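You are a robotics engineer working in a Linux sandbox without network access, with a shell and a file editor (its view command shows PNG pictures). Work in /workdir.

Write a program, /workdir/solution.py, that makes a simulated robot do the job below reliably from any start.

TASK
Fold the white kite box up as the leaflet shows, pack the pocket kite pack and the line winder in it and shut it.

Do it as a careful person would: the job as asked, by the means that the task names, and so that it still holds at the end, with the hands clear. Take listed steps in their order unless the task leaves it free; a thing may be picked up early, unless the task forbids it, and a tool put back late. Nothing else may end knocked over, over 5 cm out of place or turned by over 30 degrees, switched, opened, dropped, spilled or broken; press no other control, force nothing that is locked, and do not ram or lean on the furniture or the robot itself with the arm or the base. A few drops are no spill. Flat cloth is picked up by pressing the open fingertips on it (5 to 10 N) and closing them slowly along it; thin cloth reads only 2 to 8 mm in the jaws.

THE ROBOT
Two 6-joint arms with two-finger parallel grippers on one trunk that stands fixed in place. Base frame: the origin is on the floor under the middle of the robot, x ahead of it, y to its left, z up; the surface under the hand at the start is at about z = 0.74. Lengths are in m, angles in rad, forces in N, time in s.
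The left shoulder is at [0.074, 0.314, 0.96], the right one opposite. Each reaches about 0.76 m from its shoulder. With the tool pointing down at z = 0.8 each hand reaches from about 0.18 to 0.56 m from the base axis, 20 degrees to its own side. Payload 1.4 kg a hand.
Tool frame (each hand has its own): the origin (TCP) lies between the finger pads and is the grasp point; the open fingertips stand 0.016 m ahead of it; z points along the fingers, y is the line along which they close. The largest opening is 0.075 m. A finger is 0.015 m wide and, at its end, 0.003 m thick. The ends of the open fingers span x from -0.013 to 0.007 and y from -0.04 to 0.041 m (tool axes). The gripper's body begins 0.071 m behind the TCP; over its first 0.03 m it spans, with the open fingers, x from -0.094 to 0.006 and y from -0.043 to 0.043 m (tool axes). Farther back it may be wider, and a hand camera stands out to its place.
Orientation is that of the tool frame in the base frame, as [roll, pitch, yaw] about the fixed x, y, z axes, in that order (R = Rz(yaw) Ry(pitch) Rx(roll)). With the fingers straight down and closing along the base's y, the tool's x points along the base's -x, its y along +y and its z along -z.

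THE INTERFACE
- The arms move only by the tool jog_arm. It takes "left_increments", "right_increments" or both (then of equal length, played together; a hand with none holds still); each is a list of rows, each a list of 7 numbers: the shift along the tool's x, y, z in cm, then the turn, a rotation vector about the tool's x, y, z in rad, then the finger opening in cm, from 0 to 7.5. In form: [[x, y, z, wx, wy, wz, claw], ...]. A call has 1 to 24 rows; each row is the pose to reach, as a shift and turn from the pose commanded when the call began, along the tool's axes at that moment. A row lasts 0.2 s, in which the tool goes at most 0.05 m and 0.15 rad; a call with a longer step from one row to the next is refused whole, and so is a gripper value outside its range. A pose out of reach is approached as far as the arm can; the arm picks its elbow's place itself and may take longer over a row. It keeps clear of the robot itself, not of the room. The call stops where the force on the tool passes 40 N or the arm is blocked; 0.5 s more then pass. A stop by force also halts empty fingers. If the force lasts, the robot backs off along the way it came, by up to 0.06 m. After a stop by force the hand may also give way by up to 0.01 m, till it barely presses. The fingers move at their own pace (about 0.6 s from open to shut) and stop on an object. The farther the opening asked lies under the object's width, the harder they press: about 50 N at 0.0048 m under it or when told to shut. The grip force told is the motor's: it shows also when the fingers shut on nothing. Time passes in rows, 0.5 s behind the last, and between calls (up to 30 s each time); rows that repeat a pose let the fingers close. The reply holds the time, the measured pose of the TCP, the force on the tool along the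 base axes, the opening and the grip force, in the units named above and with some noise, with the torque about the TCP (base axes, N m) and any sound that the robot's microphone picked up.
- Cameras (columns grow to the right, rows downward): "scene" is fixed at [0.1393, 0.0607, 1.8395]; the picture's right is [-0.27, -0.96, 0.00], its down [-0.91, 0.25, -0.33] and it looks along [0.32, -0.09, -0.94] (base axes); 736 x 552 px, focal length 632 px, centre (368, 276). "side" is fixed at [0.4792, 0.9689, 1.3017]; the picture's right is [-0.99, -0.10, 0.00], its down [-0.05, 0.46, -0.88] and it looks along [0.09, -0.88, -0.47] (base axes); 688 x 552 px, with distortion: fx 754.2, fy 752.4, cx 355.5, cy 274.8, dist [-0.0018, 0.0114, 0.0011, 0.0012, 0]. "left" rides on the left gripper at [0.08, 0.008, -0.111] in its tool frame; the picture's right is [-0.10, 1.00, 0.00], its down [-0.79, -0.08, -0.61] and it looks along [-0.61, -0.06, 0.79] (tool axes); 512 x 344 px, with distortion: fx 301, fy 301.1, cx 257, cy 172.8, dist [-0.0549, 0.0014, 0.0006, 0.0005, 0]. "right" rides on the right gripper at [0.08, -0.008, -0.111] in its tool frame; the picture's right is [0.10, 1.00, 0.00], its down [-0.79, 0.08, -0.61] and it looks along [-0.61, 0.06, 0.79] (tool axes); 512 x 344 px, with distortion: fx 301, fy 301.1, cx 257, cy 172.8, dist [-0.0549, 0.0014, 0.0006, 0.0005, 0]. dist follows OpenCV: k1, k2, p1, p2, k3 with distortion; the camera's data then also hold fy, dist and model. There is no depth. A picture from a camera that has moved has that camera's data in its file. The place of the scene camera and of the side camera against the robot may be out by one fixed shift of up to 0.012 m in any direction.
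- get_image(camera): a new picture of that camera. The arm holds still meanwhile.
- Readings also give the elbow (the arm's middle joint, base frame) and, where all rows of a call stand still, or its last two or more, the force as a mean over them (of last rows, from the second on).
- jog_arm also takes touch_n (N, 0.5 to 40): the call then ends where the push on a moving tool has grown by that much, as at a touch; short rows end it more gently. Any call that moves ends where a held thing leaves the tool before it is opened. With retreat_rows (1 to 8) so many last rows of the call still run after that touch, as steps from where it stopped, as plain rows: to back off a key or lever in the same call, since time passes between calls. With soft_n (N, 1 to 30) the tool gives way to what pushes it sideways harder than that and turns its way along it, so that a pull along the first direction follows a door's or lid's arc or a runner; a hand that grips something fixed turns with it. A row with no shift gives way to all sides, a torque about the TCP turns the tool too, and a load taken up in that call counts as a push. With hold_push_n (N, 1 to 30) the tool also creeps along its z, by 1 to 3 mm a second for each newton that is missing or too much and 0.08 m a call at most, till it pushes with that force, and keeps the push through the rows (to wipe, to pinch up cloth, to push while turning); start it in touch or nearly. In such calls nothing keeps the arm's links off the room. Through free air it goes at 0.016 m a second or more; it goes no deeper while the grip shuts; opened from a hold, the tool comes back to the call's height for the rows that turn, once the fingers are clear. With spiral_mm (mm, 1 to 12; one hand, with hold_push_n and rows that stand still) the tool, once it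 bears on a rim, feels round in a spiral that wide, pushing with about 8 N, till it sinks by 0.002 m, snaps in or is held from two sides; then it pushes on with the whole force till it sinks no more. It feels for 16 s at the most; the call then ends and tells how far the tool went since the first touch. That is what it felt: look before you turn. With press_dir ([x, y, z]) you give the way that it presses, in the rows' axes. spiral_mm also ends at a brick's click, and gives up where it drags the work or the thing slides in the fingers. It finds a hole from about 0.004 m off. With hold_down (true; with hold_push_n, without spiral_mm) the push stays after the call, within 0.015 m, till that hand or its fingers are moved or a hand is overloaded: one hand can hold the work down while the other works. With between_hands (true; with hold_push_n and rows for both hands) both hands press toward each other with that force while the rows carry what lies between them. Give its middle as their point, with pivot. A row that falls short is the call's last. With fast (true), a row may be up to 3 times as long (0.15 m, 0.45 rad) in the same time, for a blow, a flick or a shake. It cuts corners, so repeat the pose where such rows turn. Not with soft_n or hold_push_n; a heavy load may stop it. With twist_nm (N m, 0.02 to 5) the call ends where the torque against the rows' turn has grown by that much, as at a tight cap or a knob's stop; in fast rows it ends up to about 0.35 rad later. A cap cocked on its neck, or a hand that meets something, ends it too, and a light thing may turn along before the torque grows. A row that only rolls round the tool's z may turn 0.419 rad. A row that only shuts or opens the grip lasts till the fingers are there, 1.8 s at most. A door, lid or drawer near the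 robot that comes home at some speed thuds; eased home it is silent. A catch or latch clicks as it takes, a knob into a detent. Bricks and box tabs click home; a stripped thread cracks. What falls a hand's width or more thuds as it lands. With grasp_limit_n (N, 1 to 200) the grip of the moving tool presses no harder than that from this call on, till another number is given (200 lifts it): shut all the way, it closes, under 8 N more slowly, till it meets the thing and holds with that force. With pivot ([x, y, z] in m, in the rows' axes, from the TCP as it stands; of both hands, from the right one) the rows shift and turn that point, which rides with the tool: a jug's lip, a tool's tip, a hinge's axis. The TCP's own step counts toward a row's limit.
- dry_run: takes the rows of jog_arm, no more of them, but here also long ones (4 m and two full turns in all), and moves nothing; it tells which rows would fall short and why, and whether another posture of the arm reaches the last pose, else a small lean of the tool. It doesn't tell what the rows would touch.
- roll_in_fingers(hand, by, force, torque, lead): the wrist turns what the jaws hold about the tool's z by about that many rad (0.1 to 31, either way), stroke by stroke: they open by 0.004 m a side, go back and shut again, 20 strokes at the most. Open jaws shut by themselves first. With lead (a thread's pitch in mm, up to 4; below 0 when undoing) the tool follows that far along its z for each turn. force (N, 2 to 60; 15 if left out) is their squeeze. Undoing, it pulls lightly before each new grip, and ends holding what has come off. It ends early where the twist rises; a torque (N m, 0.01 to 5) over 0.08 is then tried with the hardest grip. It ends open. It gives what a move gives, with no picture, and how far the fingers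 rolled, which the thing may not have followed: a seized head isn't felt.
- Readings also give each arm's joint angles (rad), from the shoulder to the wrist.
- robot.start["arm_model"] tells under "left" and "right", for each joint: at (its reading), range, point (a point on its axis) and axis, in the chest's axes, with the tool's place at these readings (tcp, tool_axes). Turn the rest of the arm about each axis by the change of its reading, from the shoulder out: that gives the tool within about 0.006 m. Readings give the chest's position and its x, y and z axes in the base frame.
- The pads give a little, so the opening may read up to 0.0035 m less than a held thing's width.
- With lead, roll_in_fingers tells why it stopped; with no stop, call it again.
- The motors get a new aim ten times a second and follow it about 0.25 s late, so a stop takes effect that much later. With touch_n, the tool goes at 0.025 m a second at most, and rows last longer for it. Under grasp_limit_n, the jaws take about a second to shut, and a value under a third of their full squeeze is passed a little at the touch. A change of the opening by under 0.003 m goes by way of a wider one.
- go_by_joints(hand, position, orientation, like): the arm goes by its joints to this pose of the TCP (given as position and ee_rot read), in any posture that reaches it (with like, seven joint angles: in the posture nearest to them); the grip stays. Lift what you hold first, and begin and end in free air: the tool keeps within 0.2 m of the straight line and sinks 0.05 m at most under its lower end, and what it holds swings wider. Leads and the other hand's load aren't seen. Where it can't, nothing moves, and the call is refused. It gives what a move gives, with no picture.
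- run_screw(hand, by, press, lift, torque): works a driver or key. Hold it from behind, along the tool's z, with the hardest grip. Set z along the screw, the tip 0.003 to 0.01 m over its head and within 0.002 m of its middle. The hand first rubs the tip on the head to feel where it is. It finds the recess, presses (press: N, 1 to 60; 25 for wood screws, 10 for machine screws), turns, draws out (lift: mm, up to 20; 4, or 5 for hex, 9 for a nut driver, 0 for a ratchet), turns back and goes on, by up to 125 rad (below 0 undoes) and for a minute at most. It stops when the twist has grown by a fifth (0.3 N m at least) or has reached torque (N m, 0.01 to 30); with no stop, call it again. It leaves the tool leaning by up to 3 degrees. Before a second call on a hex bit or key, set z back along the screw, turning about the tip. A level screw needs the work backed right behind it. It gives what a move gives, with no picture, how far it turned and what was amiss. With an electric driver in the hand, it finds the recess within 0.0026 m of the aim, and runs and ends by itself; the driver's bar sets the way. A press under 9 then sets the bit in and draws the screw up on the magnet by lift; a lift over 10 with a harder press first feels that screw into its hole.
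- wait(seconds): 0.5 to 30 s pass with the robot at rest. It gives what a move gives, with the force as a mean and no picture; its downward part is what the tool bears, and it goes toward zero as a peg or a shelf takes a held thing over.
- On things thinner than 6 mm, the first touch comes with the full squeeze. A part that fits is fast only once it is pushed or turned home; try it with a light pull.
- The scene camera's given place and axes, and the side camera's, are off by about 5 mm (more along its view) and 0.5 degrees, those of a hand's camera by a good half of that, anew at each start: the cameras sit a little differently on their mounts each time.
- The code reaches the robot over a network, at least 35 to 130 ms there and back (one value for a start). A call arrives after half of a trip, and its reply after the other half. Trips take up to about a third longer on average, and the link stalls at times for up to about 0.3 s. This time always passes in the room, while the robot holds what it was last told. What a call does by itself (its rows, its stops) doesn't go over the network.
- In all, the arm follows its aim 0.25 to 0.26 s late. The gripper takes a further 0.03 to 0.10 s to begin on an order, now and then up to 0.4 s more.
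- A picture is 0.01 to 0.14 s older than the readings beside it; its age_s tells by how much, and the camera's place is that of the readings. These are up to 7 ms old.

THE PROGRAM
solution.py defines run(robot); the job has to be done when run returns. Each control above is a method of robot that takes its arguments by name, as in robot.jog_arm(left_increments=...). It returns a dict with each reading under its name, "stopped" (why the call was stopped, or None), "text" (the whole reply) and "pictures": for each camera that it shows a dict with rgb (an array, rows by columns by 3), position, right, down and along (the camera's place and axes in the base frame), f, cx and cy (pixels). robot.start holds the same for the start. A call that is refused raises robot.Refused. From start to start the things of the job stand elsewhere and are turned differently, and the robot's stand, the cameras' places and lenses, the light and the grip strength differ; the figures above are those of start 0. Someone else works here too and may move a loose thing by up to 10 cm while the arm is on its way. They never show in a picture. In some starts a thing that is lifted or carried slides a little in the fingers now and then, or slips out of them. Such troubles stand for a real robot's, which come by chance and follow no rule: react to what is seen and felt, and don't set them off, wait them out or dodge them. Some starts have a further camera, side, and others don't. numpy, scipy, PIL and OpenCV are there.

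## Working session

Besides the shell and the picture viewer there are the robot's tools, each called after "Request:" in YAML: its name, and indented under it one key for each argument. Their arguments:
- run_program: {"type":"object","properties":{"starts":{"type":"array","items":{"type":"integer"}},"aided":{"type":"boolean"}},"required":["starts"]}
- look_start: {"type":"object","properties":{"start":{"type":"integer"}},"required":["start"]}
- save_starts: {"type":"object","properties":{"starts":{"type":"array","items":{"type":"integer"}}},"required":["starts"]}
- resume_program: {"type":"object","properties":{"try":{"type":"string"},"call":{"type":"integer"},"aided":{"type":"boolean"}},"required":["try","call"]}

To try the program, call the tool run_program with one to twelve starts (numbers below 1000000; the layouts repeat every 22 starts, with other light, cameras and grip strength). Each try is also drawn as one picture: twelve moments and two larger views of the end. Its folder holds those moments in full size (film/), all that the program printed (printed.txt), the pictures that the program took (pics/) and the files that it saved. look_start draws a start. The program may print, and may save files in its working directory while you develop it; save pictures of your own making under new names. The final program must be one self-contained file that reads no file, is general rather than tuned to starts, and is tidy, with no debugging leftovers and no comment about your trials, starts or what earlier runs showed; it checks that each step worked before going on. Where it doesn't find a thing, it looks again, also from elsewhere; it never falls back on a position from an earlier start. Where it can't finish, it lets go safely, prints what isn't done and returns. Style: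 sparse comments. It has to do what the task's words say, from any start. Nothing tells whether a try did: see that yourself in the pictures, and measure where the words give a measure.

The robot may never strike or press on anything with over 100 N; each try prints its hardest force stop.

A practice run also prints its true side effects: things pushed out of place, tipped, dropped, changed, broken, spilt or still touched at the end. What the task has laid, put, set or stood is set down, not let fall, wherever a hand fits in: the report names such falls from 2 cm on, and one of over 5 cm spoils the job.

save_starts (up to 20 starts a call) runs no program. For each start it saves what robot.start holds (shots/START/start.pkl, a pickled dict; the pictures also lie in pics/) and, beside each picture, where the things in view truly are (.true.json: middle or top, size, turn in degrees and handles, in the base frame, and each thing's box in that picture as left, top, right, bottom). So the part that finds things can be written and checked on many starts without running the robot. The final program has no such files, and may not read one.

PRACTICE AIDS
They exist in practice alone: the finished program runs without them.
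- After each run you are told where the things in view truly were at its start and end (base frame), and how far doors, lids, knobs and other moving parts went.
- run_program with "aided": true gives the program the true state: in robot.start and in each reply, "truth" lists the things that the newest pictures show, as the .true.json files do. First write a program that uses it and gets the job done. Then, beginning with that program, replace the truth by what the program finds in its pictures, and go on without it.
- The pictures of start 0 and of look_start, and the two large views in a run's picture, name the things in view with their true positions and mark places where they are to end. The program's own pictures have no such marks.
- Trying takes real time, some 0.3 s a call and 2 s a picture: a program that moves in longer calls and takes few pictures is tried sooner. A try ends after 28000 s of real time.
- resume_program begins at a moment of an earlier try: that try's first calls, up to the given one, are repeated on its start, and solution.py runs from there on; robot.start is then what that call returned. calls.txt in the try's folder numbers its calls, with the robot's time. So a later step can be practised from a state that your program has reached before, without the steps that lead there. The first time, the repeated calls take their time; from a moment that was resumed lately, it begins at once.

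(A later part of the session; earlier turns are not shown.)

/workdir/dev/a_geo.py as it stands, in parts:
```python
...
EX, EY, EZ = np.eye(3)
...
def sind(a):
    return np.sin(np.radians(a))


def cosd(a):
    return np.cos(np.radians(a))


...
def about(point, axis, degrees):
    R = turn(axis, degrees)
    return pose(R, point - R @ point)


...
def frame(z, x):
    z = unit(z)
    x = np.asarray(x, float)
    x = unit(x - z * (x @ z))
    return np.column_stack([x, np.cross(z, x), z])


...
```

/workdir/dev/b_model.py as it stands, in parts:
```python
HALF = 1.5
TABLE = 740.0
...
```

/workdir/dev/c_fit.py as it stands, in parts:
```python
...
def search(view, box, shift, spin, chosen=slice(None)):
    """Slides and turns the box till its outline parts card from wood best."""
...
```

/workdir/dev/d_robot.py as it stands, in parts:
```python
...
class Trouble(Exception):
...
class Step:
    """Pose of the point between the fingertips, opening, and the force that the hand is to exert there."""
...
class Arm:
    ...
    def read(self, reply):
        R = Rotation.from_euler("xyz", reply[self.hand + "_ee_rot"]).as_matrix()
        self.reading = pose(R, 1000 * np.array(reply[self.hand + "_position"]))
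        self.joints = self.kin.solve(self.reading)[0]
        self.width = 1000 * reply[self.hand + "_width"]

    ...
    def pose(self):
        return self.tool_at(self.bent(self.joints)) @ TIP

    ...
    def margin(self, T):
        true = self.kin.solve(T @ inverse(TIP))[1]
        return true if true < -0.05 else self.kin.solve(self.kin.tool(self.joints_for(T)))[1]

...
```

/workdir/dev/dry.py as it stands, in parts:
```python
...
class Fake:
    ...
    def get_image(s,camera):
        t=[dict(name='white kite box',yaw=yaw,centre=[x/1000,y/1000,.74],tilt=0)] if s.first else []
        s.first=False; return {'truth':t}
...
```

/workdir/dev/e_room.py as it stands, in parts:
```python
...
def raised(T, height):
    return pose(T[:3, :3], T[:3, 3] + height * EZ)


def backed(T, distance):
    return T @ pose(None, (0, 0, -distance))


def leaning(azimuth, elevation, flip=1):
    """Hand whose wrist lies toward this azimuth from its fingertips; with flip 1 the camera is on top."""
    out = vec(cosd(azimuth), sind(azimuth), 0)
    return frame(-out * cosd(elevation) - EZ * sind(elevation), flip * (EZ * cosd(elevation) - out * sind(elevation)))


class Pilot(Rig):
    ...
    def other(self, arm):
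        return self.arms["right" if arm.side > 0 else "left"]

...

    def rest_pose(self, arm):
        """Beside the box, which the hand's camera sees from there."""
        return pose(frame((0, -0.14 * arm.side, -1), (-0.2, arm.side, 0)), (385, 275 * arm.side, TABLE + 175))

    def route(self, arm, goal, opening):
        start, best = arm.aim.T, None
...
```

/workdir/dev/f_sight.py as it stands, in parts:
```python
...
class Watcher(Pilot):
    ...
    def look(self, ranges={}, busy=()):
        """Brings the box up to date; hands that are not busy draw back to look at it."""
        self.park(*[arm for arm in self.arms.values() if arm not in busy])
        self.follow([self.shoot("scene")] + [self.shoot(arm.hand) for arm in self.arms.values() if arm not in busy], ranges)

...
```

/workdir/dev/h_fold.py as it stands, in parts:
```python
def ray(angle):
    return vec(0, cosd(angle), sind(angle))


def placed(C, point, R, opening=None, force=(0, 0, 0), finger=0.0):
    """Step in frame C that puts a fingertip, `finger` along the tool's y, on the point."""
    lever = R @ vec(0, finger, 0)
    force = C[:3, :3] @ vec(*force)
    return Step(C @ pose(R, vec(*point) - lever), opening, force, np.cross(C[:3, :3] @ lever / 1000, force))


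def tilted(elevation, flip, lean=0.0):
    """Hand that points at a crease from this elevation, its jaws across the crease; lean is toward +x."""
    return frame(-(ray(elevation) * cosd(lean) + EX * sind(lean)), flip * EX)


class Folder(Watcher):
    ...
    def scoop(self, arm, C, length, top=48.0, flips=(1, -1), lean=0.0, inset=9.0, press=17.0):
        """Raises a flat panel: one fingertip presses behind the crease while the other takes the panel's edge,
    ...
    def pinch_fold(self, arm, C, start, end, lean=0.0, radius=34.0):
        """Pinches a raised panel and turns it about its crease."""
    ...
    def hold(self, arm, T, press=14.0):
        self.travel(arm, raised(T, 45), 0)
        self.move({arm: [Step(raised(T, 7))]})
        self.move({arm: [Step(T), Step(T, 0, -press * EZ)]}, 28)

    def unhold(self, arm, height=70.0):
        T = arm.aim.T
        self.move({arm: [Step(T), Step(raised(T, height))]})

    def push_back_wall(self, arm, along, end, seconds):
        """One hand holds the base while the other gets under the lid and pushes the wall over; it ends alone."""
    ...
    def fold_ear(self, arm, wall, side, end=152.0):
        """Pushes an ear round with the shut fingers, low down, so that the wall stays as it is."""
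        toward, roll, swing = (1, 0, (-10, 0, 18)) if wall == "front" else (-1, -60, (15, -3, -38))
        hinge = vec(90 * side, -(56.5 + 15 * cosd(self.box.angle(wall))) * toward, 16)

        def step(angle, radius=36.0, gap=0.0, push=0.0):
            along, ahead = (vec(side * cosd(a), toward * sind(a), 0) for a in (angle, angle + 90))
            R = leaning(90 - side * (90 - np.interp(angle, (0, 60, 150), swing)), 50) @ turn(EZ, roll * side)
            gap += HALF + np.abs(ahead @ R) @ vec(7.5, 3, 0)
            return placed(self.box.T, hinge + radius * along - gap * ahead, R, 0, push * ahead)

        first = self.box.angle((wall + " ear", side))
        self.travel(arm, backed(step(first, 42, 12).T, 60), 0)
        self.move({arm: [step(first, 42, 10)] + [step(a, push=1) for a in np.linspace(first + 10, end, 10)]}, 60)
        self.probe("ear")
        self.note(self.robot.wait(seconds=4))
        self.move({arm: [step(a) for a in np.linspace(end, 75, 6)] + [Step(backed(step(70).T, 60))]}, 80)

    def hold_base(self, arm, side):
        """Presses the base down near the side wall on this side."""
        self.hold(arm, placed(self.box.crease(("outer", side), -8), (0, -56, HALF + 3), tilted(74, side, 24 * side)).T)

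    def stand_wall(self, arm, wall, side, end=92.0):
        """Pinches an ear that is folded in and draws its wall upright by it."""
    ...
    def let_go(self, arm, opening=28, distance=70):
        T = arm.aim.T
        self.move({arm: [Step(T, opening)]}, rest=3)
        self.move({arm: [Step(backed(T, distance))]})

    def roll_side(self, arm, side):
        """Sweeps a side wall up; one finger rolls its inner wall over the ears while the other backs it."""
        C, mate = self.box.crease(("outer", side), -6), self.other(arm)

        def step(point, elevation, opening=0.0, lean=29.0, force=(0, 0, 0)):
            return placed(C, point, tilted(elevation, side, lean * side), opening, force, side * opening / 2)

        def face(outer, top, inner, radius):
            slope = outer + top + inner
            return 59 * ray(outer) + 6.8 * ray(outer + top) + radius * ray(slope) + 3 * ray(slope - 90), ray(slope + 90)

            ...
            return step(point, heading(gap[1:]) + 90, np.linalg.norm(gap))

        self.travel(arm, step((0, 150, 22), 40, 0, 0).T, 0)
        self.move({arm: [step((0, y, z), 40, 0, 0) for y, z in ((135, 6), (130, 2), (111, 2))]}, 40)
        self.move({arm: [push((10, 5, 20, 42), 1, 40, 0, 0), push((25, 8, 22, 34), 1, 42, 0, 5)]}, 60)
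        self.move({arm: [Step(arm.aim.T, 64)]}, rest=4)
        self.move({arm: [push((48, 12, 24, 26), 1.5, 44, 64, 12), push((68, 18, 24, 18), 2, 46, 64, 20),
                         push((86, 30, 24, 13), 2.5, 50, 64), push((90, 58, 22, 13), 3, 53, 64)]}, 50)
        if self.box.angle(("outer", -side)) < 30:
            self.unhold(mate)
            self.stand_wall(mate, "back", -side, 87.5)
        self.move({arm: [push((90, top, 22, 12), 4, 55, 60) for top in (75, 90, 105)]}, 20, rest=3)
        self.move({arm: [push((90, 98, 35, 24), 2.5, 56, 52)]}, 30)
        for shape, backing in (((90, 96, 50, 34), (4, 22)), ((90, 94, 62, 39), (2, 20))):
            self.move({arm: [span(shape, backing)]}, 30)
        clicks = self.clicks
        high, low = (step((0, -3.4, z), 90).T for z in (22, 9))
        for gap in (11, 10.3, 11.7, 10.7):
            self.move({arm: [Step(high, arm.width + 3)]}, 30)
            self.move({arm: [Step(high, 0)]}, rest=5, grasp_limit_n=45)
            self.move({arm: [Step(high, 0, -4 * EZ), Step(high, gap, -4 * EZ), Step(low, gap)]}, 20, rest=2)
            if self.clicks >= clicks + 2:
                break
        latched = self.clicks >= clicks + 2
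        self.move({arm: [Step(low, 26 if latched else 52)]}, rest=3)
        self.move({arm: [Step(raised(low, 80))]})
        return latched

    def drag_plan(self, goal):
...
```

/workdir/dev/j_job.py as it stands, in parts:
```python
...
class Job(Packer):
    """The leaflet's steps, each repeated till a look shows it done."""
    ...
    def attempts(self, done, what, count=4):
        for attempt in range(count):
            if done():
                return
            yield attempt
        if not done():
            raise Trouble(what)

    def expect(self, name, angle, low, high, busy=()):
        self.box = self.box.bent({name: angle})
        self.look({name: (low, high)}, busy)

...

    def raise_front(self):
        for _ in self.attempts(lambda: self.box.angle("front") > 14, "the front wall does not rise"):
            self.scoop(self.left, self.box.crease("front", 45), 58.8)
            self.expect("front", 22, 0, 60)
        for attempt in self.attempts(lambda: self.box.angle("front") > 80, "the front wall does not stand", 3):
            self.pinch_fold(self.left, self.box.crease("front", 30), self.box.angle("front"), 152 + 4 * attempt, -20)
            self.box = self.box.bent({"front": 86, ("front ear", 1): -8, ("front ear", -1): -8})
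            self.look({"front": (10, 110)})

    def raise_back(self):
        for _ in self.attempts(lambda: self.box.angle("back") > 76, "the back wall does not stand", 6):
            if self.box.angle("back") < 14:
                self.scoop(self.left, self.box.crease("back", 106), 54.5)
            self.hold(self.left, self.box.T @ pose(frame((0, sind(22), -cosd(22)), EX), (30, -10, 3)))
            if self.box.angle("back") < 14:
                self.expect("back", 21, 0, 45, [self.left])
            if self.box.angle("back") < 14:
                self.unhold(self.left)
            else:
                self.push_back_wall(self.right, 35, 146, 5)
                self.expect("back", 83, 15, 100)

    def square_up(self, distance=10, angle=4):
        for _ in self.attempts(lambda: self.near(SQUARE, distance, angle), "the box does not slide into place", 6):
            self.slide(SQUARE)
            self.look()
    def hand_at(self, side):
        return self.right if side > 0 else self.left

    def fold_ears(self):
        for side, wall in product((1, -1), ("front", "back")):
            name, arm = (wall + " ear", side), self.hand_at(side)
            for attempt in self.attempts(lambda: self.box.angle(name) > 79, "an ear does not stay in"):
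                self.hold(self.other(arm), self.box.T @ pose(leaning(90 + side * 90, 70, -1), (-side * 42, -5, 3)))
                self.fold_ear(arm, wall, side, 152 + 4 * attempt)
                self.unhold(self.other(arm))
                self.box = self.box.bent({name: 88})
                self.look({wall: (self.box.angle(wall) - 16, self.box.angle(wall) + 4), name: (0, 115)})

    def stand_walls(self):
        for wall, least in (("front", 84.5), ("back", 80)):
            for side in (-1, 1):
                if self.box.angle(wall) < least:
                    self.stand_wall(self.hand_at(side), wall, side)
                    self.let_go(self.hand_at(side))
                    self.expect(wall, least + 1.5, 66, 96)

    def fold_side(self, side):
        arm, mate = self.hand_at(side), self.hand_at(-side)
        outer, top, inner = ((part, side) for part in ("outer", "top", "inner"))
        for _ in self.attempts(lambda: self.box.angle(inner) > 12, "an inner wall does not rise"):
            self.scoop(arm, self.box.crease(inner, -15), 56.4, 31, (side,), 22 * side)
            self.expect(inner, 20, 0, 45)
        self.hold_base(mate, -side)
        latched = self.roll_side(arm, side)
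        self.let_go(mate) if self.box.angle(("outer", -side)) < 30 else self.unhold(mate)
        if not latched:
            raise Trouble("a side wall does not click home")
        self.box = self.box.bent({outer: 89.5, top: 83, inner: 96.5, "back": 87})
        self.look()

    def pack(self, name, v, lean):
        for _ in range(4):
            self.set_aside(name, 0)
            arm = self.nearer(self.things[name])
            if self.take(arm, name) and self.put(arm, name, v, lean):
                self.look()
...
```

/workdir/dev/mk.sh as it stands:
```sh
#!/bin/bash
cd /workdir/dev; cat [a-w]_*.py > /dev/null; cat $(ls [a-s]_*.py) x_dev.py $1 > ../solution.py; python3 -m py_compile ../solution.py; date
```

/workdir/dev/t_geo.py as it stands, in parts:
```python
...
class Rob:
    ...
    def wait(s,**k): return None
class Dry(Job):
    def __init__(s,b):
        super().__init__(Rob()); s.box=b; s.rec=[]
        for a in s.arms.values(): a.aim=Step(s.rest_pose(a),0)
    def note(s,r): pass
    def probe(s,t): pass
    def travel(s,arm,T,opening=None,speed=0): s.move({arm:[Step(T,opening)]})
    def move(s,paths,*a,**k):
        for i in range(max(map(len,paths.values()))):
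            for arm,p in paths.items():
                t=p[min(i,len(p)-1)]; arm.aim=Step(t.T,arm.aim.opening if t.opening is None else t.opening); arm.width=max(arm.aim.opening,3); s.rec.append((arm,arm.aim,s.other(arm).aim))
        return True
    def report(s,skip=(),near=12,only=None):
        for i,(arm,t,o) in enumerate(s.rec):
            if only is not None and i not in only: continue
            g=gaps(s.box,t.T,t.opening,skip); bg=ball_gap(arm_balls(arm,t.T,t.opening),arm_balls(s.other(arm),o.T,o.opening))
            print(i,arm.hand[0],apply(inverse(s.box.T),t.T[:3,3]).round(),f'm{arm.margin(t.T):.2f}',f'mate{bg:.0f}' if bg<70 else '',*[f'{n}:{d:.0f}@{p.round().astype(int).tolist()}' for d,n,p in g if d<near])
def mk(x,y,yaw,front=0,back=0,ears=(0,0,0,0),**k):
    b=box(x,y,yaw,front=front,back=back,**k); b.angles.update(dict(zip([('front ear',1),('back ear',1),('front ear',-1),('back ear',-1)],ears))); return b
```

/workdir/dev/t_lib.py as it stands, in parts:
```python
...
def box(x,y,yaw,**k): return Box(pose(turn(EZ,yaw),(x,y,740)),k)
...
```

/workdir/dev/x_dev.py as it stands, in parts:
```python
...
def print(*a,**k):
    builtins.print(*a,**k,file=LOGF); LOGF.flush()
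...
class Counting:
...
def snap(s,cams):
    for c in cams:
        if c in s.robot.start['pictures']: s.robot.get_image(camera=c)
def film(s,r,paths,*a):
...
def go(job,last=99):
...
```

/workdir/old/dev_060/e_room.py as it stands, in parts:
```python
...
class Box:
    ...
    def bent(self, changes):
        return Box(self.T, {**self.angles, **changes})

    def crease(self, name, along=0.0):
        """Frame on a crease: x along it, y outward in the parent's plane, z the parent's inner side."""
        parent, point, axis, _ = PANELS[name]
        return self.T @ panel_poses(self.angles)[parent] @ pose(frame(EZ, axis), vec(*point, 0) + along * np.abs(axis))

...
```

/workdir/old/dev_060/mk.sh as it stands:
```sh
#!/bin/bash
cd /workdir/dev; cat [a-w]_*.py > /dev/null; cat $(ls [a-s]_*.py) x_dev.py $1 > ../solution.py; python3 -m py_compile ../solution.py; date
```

```bash
cd /workdir && cat > dev/ed.py <<'E'
def sub(f,a,b,n=1):
    f='/workdir/dev/'+f; s=open(f).read(); assert s.count(a)>=1,(f,a); open(f,'w').write(s.replace(a,b) if n==0 else s.replace(a,b,n))
def fn(f,name,text):
    """replace method/function `name` (or insert before it if text starts with +)"""
    import re
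    f='/workdir/dev/'+f; s=open(f).read(); m=re.search(r'^( *)def '+name+r'\(',s,re.M); a=m.start(); ind=len(m.group(1))
    e=re.search(r'\n\n+(?= {0,%d}\S)'%ind,s[a:]); b=a+e.start() if e else len(s.rstrip('\n'))
    if text.startswith('+'): s=s[:a]+text[1:].strip('\n')+'\n\n'+('\n' if ind==0 else '')+s[a:]
    elif text=='': s=s[:a]+s[b:].lstrip('\n')
    else: s=s[:a]+text.strip('\n')+s[b:]
    open(f,'w').write(s)
E
cat > /tmp/e.py <<'E'
exec(open('/workdir/dev/ed.py').read())
fn('e_room.py','rest_pose','''
    def rest_pose(self, arm):
        """Beside the box, which the hand's camera sees from there."""
        return pose(frame((0, -0.7 * arm.side, -1), (-0.2, arm.side, 0)), (385, 225 * arm.side, TABLE + 215))
''')
fn('h_fold.py','push_back_wall','''+
    def tip_up(self, arm, end=54.0):
        """Breaks the back wall's crease: one hand keeps that wall flat while the other tips the base up by the front wall."""
        mate, wall = self.other(arm), self.box.angle("front")
        C, hinge = self.box.crease("front", 45), self.box.crease("back", -30)

        def step(tip, opening=0, radius=34.0):
            angle = wall - tip / 10
            return placed(about(hinge[:3, 3], hinge[:3, 0], -tip) @ C, radius * ray(angle), tilted(angle, -1, -30), opening)

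        self.hold(mate, placed(hinge, (0, 13, HALF + 2), tilted(43, 1)).T, 15)
        self.travel(arm, step(0, radius=88).T, 45)
        self.move({arm: [step(0, 45)]}, 70)
        self.move({arm: [step(0)]}, rest=5, grasp_limit_n=35)
        self.move({arm: [step(tip) for tip in np.linspace(0, end, 7)[1:]]}, 60)
        self.probe("tipped")
        self.note(self.robot.wait(seconds=3))
        self.move({arm: [step(tip) for tip in np.linspace(end, 26, 4)[1:]]}, 60)
        T = mate.aim.T
        self.move({mate: [Step(T), Step(backed(raised(T, 25), 50)), Step(backed(raised(T, 70), 110))]})
        self.move({arm: [step(tip) for tip in (17, 8, 0)]}, 60)
        self.let_go(arm, 70, 110)
''')
sub('h_fold.py',"self.travel(arm, backed(step(first, 42, 12).T, 60), 0)\n        self.move({arm: [step(first, 42, 10)] +","self.travel(arm, backed(step(first, 42, 20).T, 60), 0)\n        self.move({arm: [step(first, 42, 16)] +")
sub('h_fold.py','''        if self.box.angle(("outer", -side)) < 30:
            self.unhold(mate)
            self.stand_wall(mate, "back", -side, 87.5)
''','')
sub('h_fold.py','C, mate = self.box.crease(("outer", side), -6), self.other(arm)','C = self.box.crease(("outer", side), -6)')
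sub('h_fold.py','''        latched = self.clicks >= clicks + 2
        self.move({arm: [Step(low, 26 if latched else 52)]}, rest=3)
        self.move({arm: [Step(raised(low, 80))]})
        return latched
''','''        self.move({arm: [Step(low, 26 if self.clicks > clicks else 52)]}, rest=3)
        self.move({arm: [Step(raised(low, 80))]})

    def press_top(self, arm, side, v, force=22.0):
        self.hold(arm, self.box.T @ pose(frame(-EZ, side * EX), (88 * side, v, 64)), force)
        self.probe("top")
        self.unhold(arm, 45)
''')
sub('h_fold.py','for gap in (11, 10.3, 11.7, 10.7):','for gap in (11, 10.3):')
f='j_job.py'
fn(f,'raise_front','''
    def raise_front(self):
        for _ in self.attempts(lambda: self.box.angle("front") > 14, "the front wall does not rise"):
            self.scoop(self.left, self.box.crease("front", 45), 58.8)
            self.expect("front", 22, 0, 60)
        for attempt in self.attempts(lambda: self.box.angle("front") > 84, "the front wall does not stand", 3):
            self.pinch_fold(self.left, self.box.crease("front", 30), self.box.angle("front"), 159 + 3 * attempt, -20)
            self.box = self.box.bent({"front": 89, ("front ear", 1): -14, ("front ear", -1): -14})
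            self.look({"front": (10, 110)})
''')
fn(f,'raise_back','''
    def raise_back(self):
        for attempt in self.attempts(lambda: self.box.angle("back") > 80, "the back wall does not stand", 5):
            flat = self.box.angle("back") < 14
            if flat:
                self.tip_up(self.left)
            self.hold(self.left, self.box.T @ pose(frame((0, sind(22), -cosd(22)), EX), (30, -10, 3)))
            if flat:
                self.expect("back", 24, 0, 50, [self.left])
            if self.box.angle("back") < 14:
                self.unhold(self.left)
            else:
                self.push_back_wall(self.right, 35, 156, 5)
                self.box = self.box.bent({("back ear", 1): -12, ("back ear", -1): -12})
                self.expect("back", 87, 15, 100)
''')
fn(f,'fold_ears','''
    def hold_floor(self, arm):
        self.hold(arm, self.box.T @ pose(leaning(90 + arm.side * 90, 70, -1), (-arm.side * 42, -5, 3)))

    def fold_ears(self):
        for side in (1, -1):
            arm, walls = self.hand_at(side), ("front", "back")

            def out():
                return [wall for wall in walls if self.box.angle((wall + " ear", side)) < 79]

            for attempt in self.attempts(lambda: not out(), "an ear does not stay in"):
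                self.hold_floor(self.other(arm))
                for wall in out():
                    self.fold_ear(arm, wall, side, 152 + 4 * attempt)
                    self.box = self.box.bent({(wall + " ear", side): 88})
                self.unhold(self.other(arm))
                self.look({**{wall: (65, 95) for wall in walls}, **{(wall + " ear", side): (-20, 108) for wall in walls}})
''')
fn(f,'stand_walls','''
    def stand_walls(self):
        for side in (-1, 1):
            arm, low = self.hand_at(side), [wall for wall in ("front", "back") if self.box.angle(wall) < 85]
            if low:
                self.hold_floor(self.other(arm))
                for wall in low:
                    self.stand_wall(arm, wall, side, 93)
                    self.let_go(arm)
                    self.box = self.box.bent({wall: 87})
                self.unhold(self.other(arm))
                self.look({wall: (66, 96) for wall in low})
''')
fn(f,'fold_side','''
    def fold_side(self, side):
        arm, mate = self.hand_at(side), self.hand_at(-side)
        outer, top, inner = ((part, side) for part in ("outer", "top", "inner"))
        for _ in self.attempts(lambda: self.box.angle(inner) > 9, "an inner wall does not rise"):
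            self.scoop(arm, self.box.crease(inner, -15), 56.4, 33, (side,), 22 * side)
            self.expect(inner, 15, 0, 45)
        clicks = self.clicks
        self.hold_base(mate, -side)
        self.roll_side(arm, side)
        self.unhold(mate)
        self.box = self.box.bent({outer: 89.5, top: 83, inner: 96.5})
        self.look()
        for v in (-6, -28, 14):
            if self.clicks < clicks + 2:
                self.press_top(arm, side, v)
        if self.clicks < clicks + 2:
            raise Trouble("a side wall does not click home")
''')
E
python3 /tmp/e.py && sed -i 's/(-arm.side \* 42, -5, 3)/(-arm.side * 42, -5, 3)/' dev/j_job.py && cat > /tmp/a.py <<'E'
exec(open('/workdir/dev/t_geo.py').read())
j=Dry(mk(430,88,161,89,0,(-14,0,-14,0))); print([round(a.margin(j.rest_pose(a)),2) for a in j.arms.values()]); j.tip_up(j.left); j.report(skip=('front','back'),near=10)
j=Dry(mk(400,0,-90,80,80,(88,88,88,88))); j.hold_floor(j.left); j.hold_floor(j.right); j.report(only=(2,6),near=15)
j=Dry(mk(400,0,-90,87,87,(90,90,90,90))); j.press_top(j.left,-1,14); j.press_top(j.right,1,-28); j.report(only=(2,8),near=15)
j=Dry(mk(400,0,-90,80,80,(88,88,88,88))); j.hold_floor(j.right); j.stand_wall(j.left,'front',-1); j.stand_wall(j.left,'back',-1); j.report(near=6)
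E
python3 /tmp/a.py
```

```text
[np.float64(0.28), np.float64(0.28)]
0 r [-30.  70.  50.] m0.97 
1 r [-30.  70.  12.] m0.97  table:10@[-7, -3, 0]
2 r [-30.  70.   5.] m0.97  table:3@[-7, -3, 0]
3 r [-30.  70.   5.] m0.97  table:3@[-7, -3, 0]
4 l [ 45. -58.  89.] m0.86 
5 l [ 45. -57.  35.] m0.79 
6 l [ 45. -57.  35.] m0.79 
7 l [ 45. -51.  53.] m0.83 
8 l [ 45. -42.  69.] m0.89 
9 l [ 45. -31.  84.] m0.96 
10 l [ 45. -17.  97.] m0.87 
11 l [ 45.  -2. 108.] m0.73 mate59
12 l [ 45.  15. 116.] m0.60 mate38
13 l [ 45.  -2. 107.] m0.73 mate59
14 l [ 45. -18.  96.] m0.88 
15 l [ 45. -32.  82.] m0.95 
16 r [-30.  70.   5.] m0.97  table:3@[-7, -3, 0]
17 r [-30. 106.  64.] m0.93 
18 r [-30. 150. 150.] m0.88 
19 l [ 45. -43.  67.] m0.88 
20 l [ 45. -52.  51.] m0.82 
21 l [ 45. -57.  35.] m0.79 
22 l [ 45. -57.  35.] m0.79 
23 l [100. -59. 131.] m0.74 
2 l [-42.  -5.   3.] m1.08  base:-1@[3, 3, 0] table:0@[8, 3, 0]
6 r [42. -5.  3.] m1.08 mate-29 base:-1@[3, 3, 0] table:0@[8, 3, 0]
2 l [-88.  14.  64.] m0.58  lid:4@[-94, 45, -86] w-:4@[7, 45, -86] tuck:5@[-94, 45, -115] be-:12@[3, 3, 0]
8 r [ 88. -28.  64.] m0.67 mate2 fe+:6@[3, 3, 0]
0 r [42. -5. 48.] m0.94 
1 r [42. -5. 10.] m1.06  base:4@[8, 3, 0]
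2 r [42. -5.  3.] m1.08  base:-1@[3, 3, 0] table:0@[8, 3, 0]
3 r [42. -5.  3.] m1.08  base:-1@[3, 3, 0] table:0@[8, 3, 0]
4 l [-90. -57.  80.] m0.78 mate47
5 l [-90. -20.  26.] m0.83 mate29
6 l [-90. -20.  26.] m0.83 mate29 fe-:-1@[9, 0, -42]
7 l [-90. -19.  24.] m0.90 mate28 fe-:-1@[9, 0, -42]
8 l [-90. -17.  21.] m0.97 mate28 fe-:-1@[9, 0, -42]
9 l [-90. -16.  18.] m1.04 mate29 fe-:-1@[9, 0, -42]
10 l [-90.  -7.  85.] m1.10 mate37
11 l [-90.  20.  26.] m1.14 mate29
12 l [-90.  20.  26.] m1.14 mate29 be-:-0@[-7, 0, 0]
13 l [-90.  19.  24.] m1.05 mate28 be-:-0@[-7, 0, 0] fe-:5@[9, 0, -35]
14 l [-90.  17.  21.] m0.97 mate28 be-:-0@[-7, 0, 0] fe-:0@[9, 0, -42]
15 l [-90.  16.  18.] m0.90 mate29 be-:-0@[8, 3, 0] fe-:0@[9, 0, -49]
```

```bash
cd /workdir && sed -i 's/for v in (-6, -28, 14):/for v in (-10, -30, 2):/' dev/j_job.py && python3 - <<'E'
exec(open('/workdir/dev/ed.py').read())
sub('x_dev.py',"        if c in s.robot.start['pictures']: s.robot.get_image(camera=c)","        if c=='any': c='side' if 'side' in s.robot.start['pictures'] else 'scene'\n        if c in s.robot.start['pictures']: s.robot.get_image(camera=c)")
E
cat > dev/e1.py <<'E'
def run(robot):
    OPT.update(film=('roll_side',),cams=('any',),probe=('tipped','pushed','top','fold','tuck','over','in','down','pressed'))
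    go(Job(Counting(robot)))
E
dev/mk.sh e1.py; cp -r dev old/dev_068
```

```text
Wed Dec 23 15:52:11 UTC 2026
```

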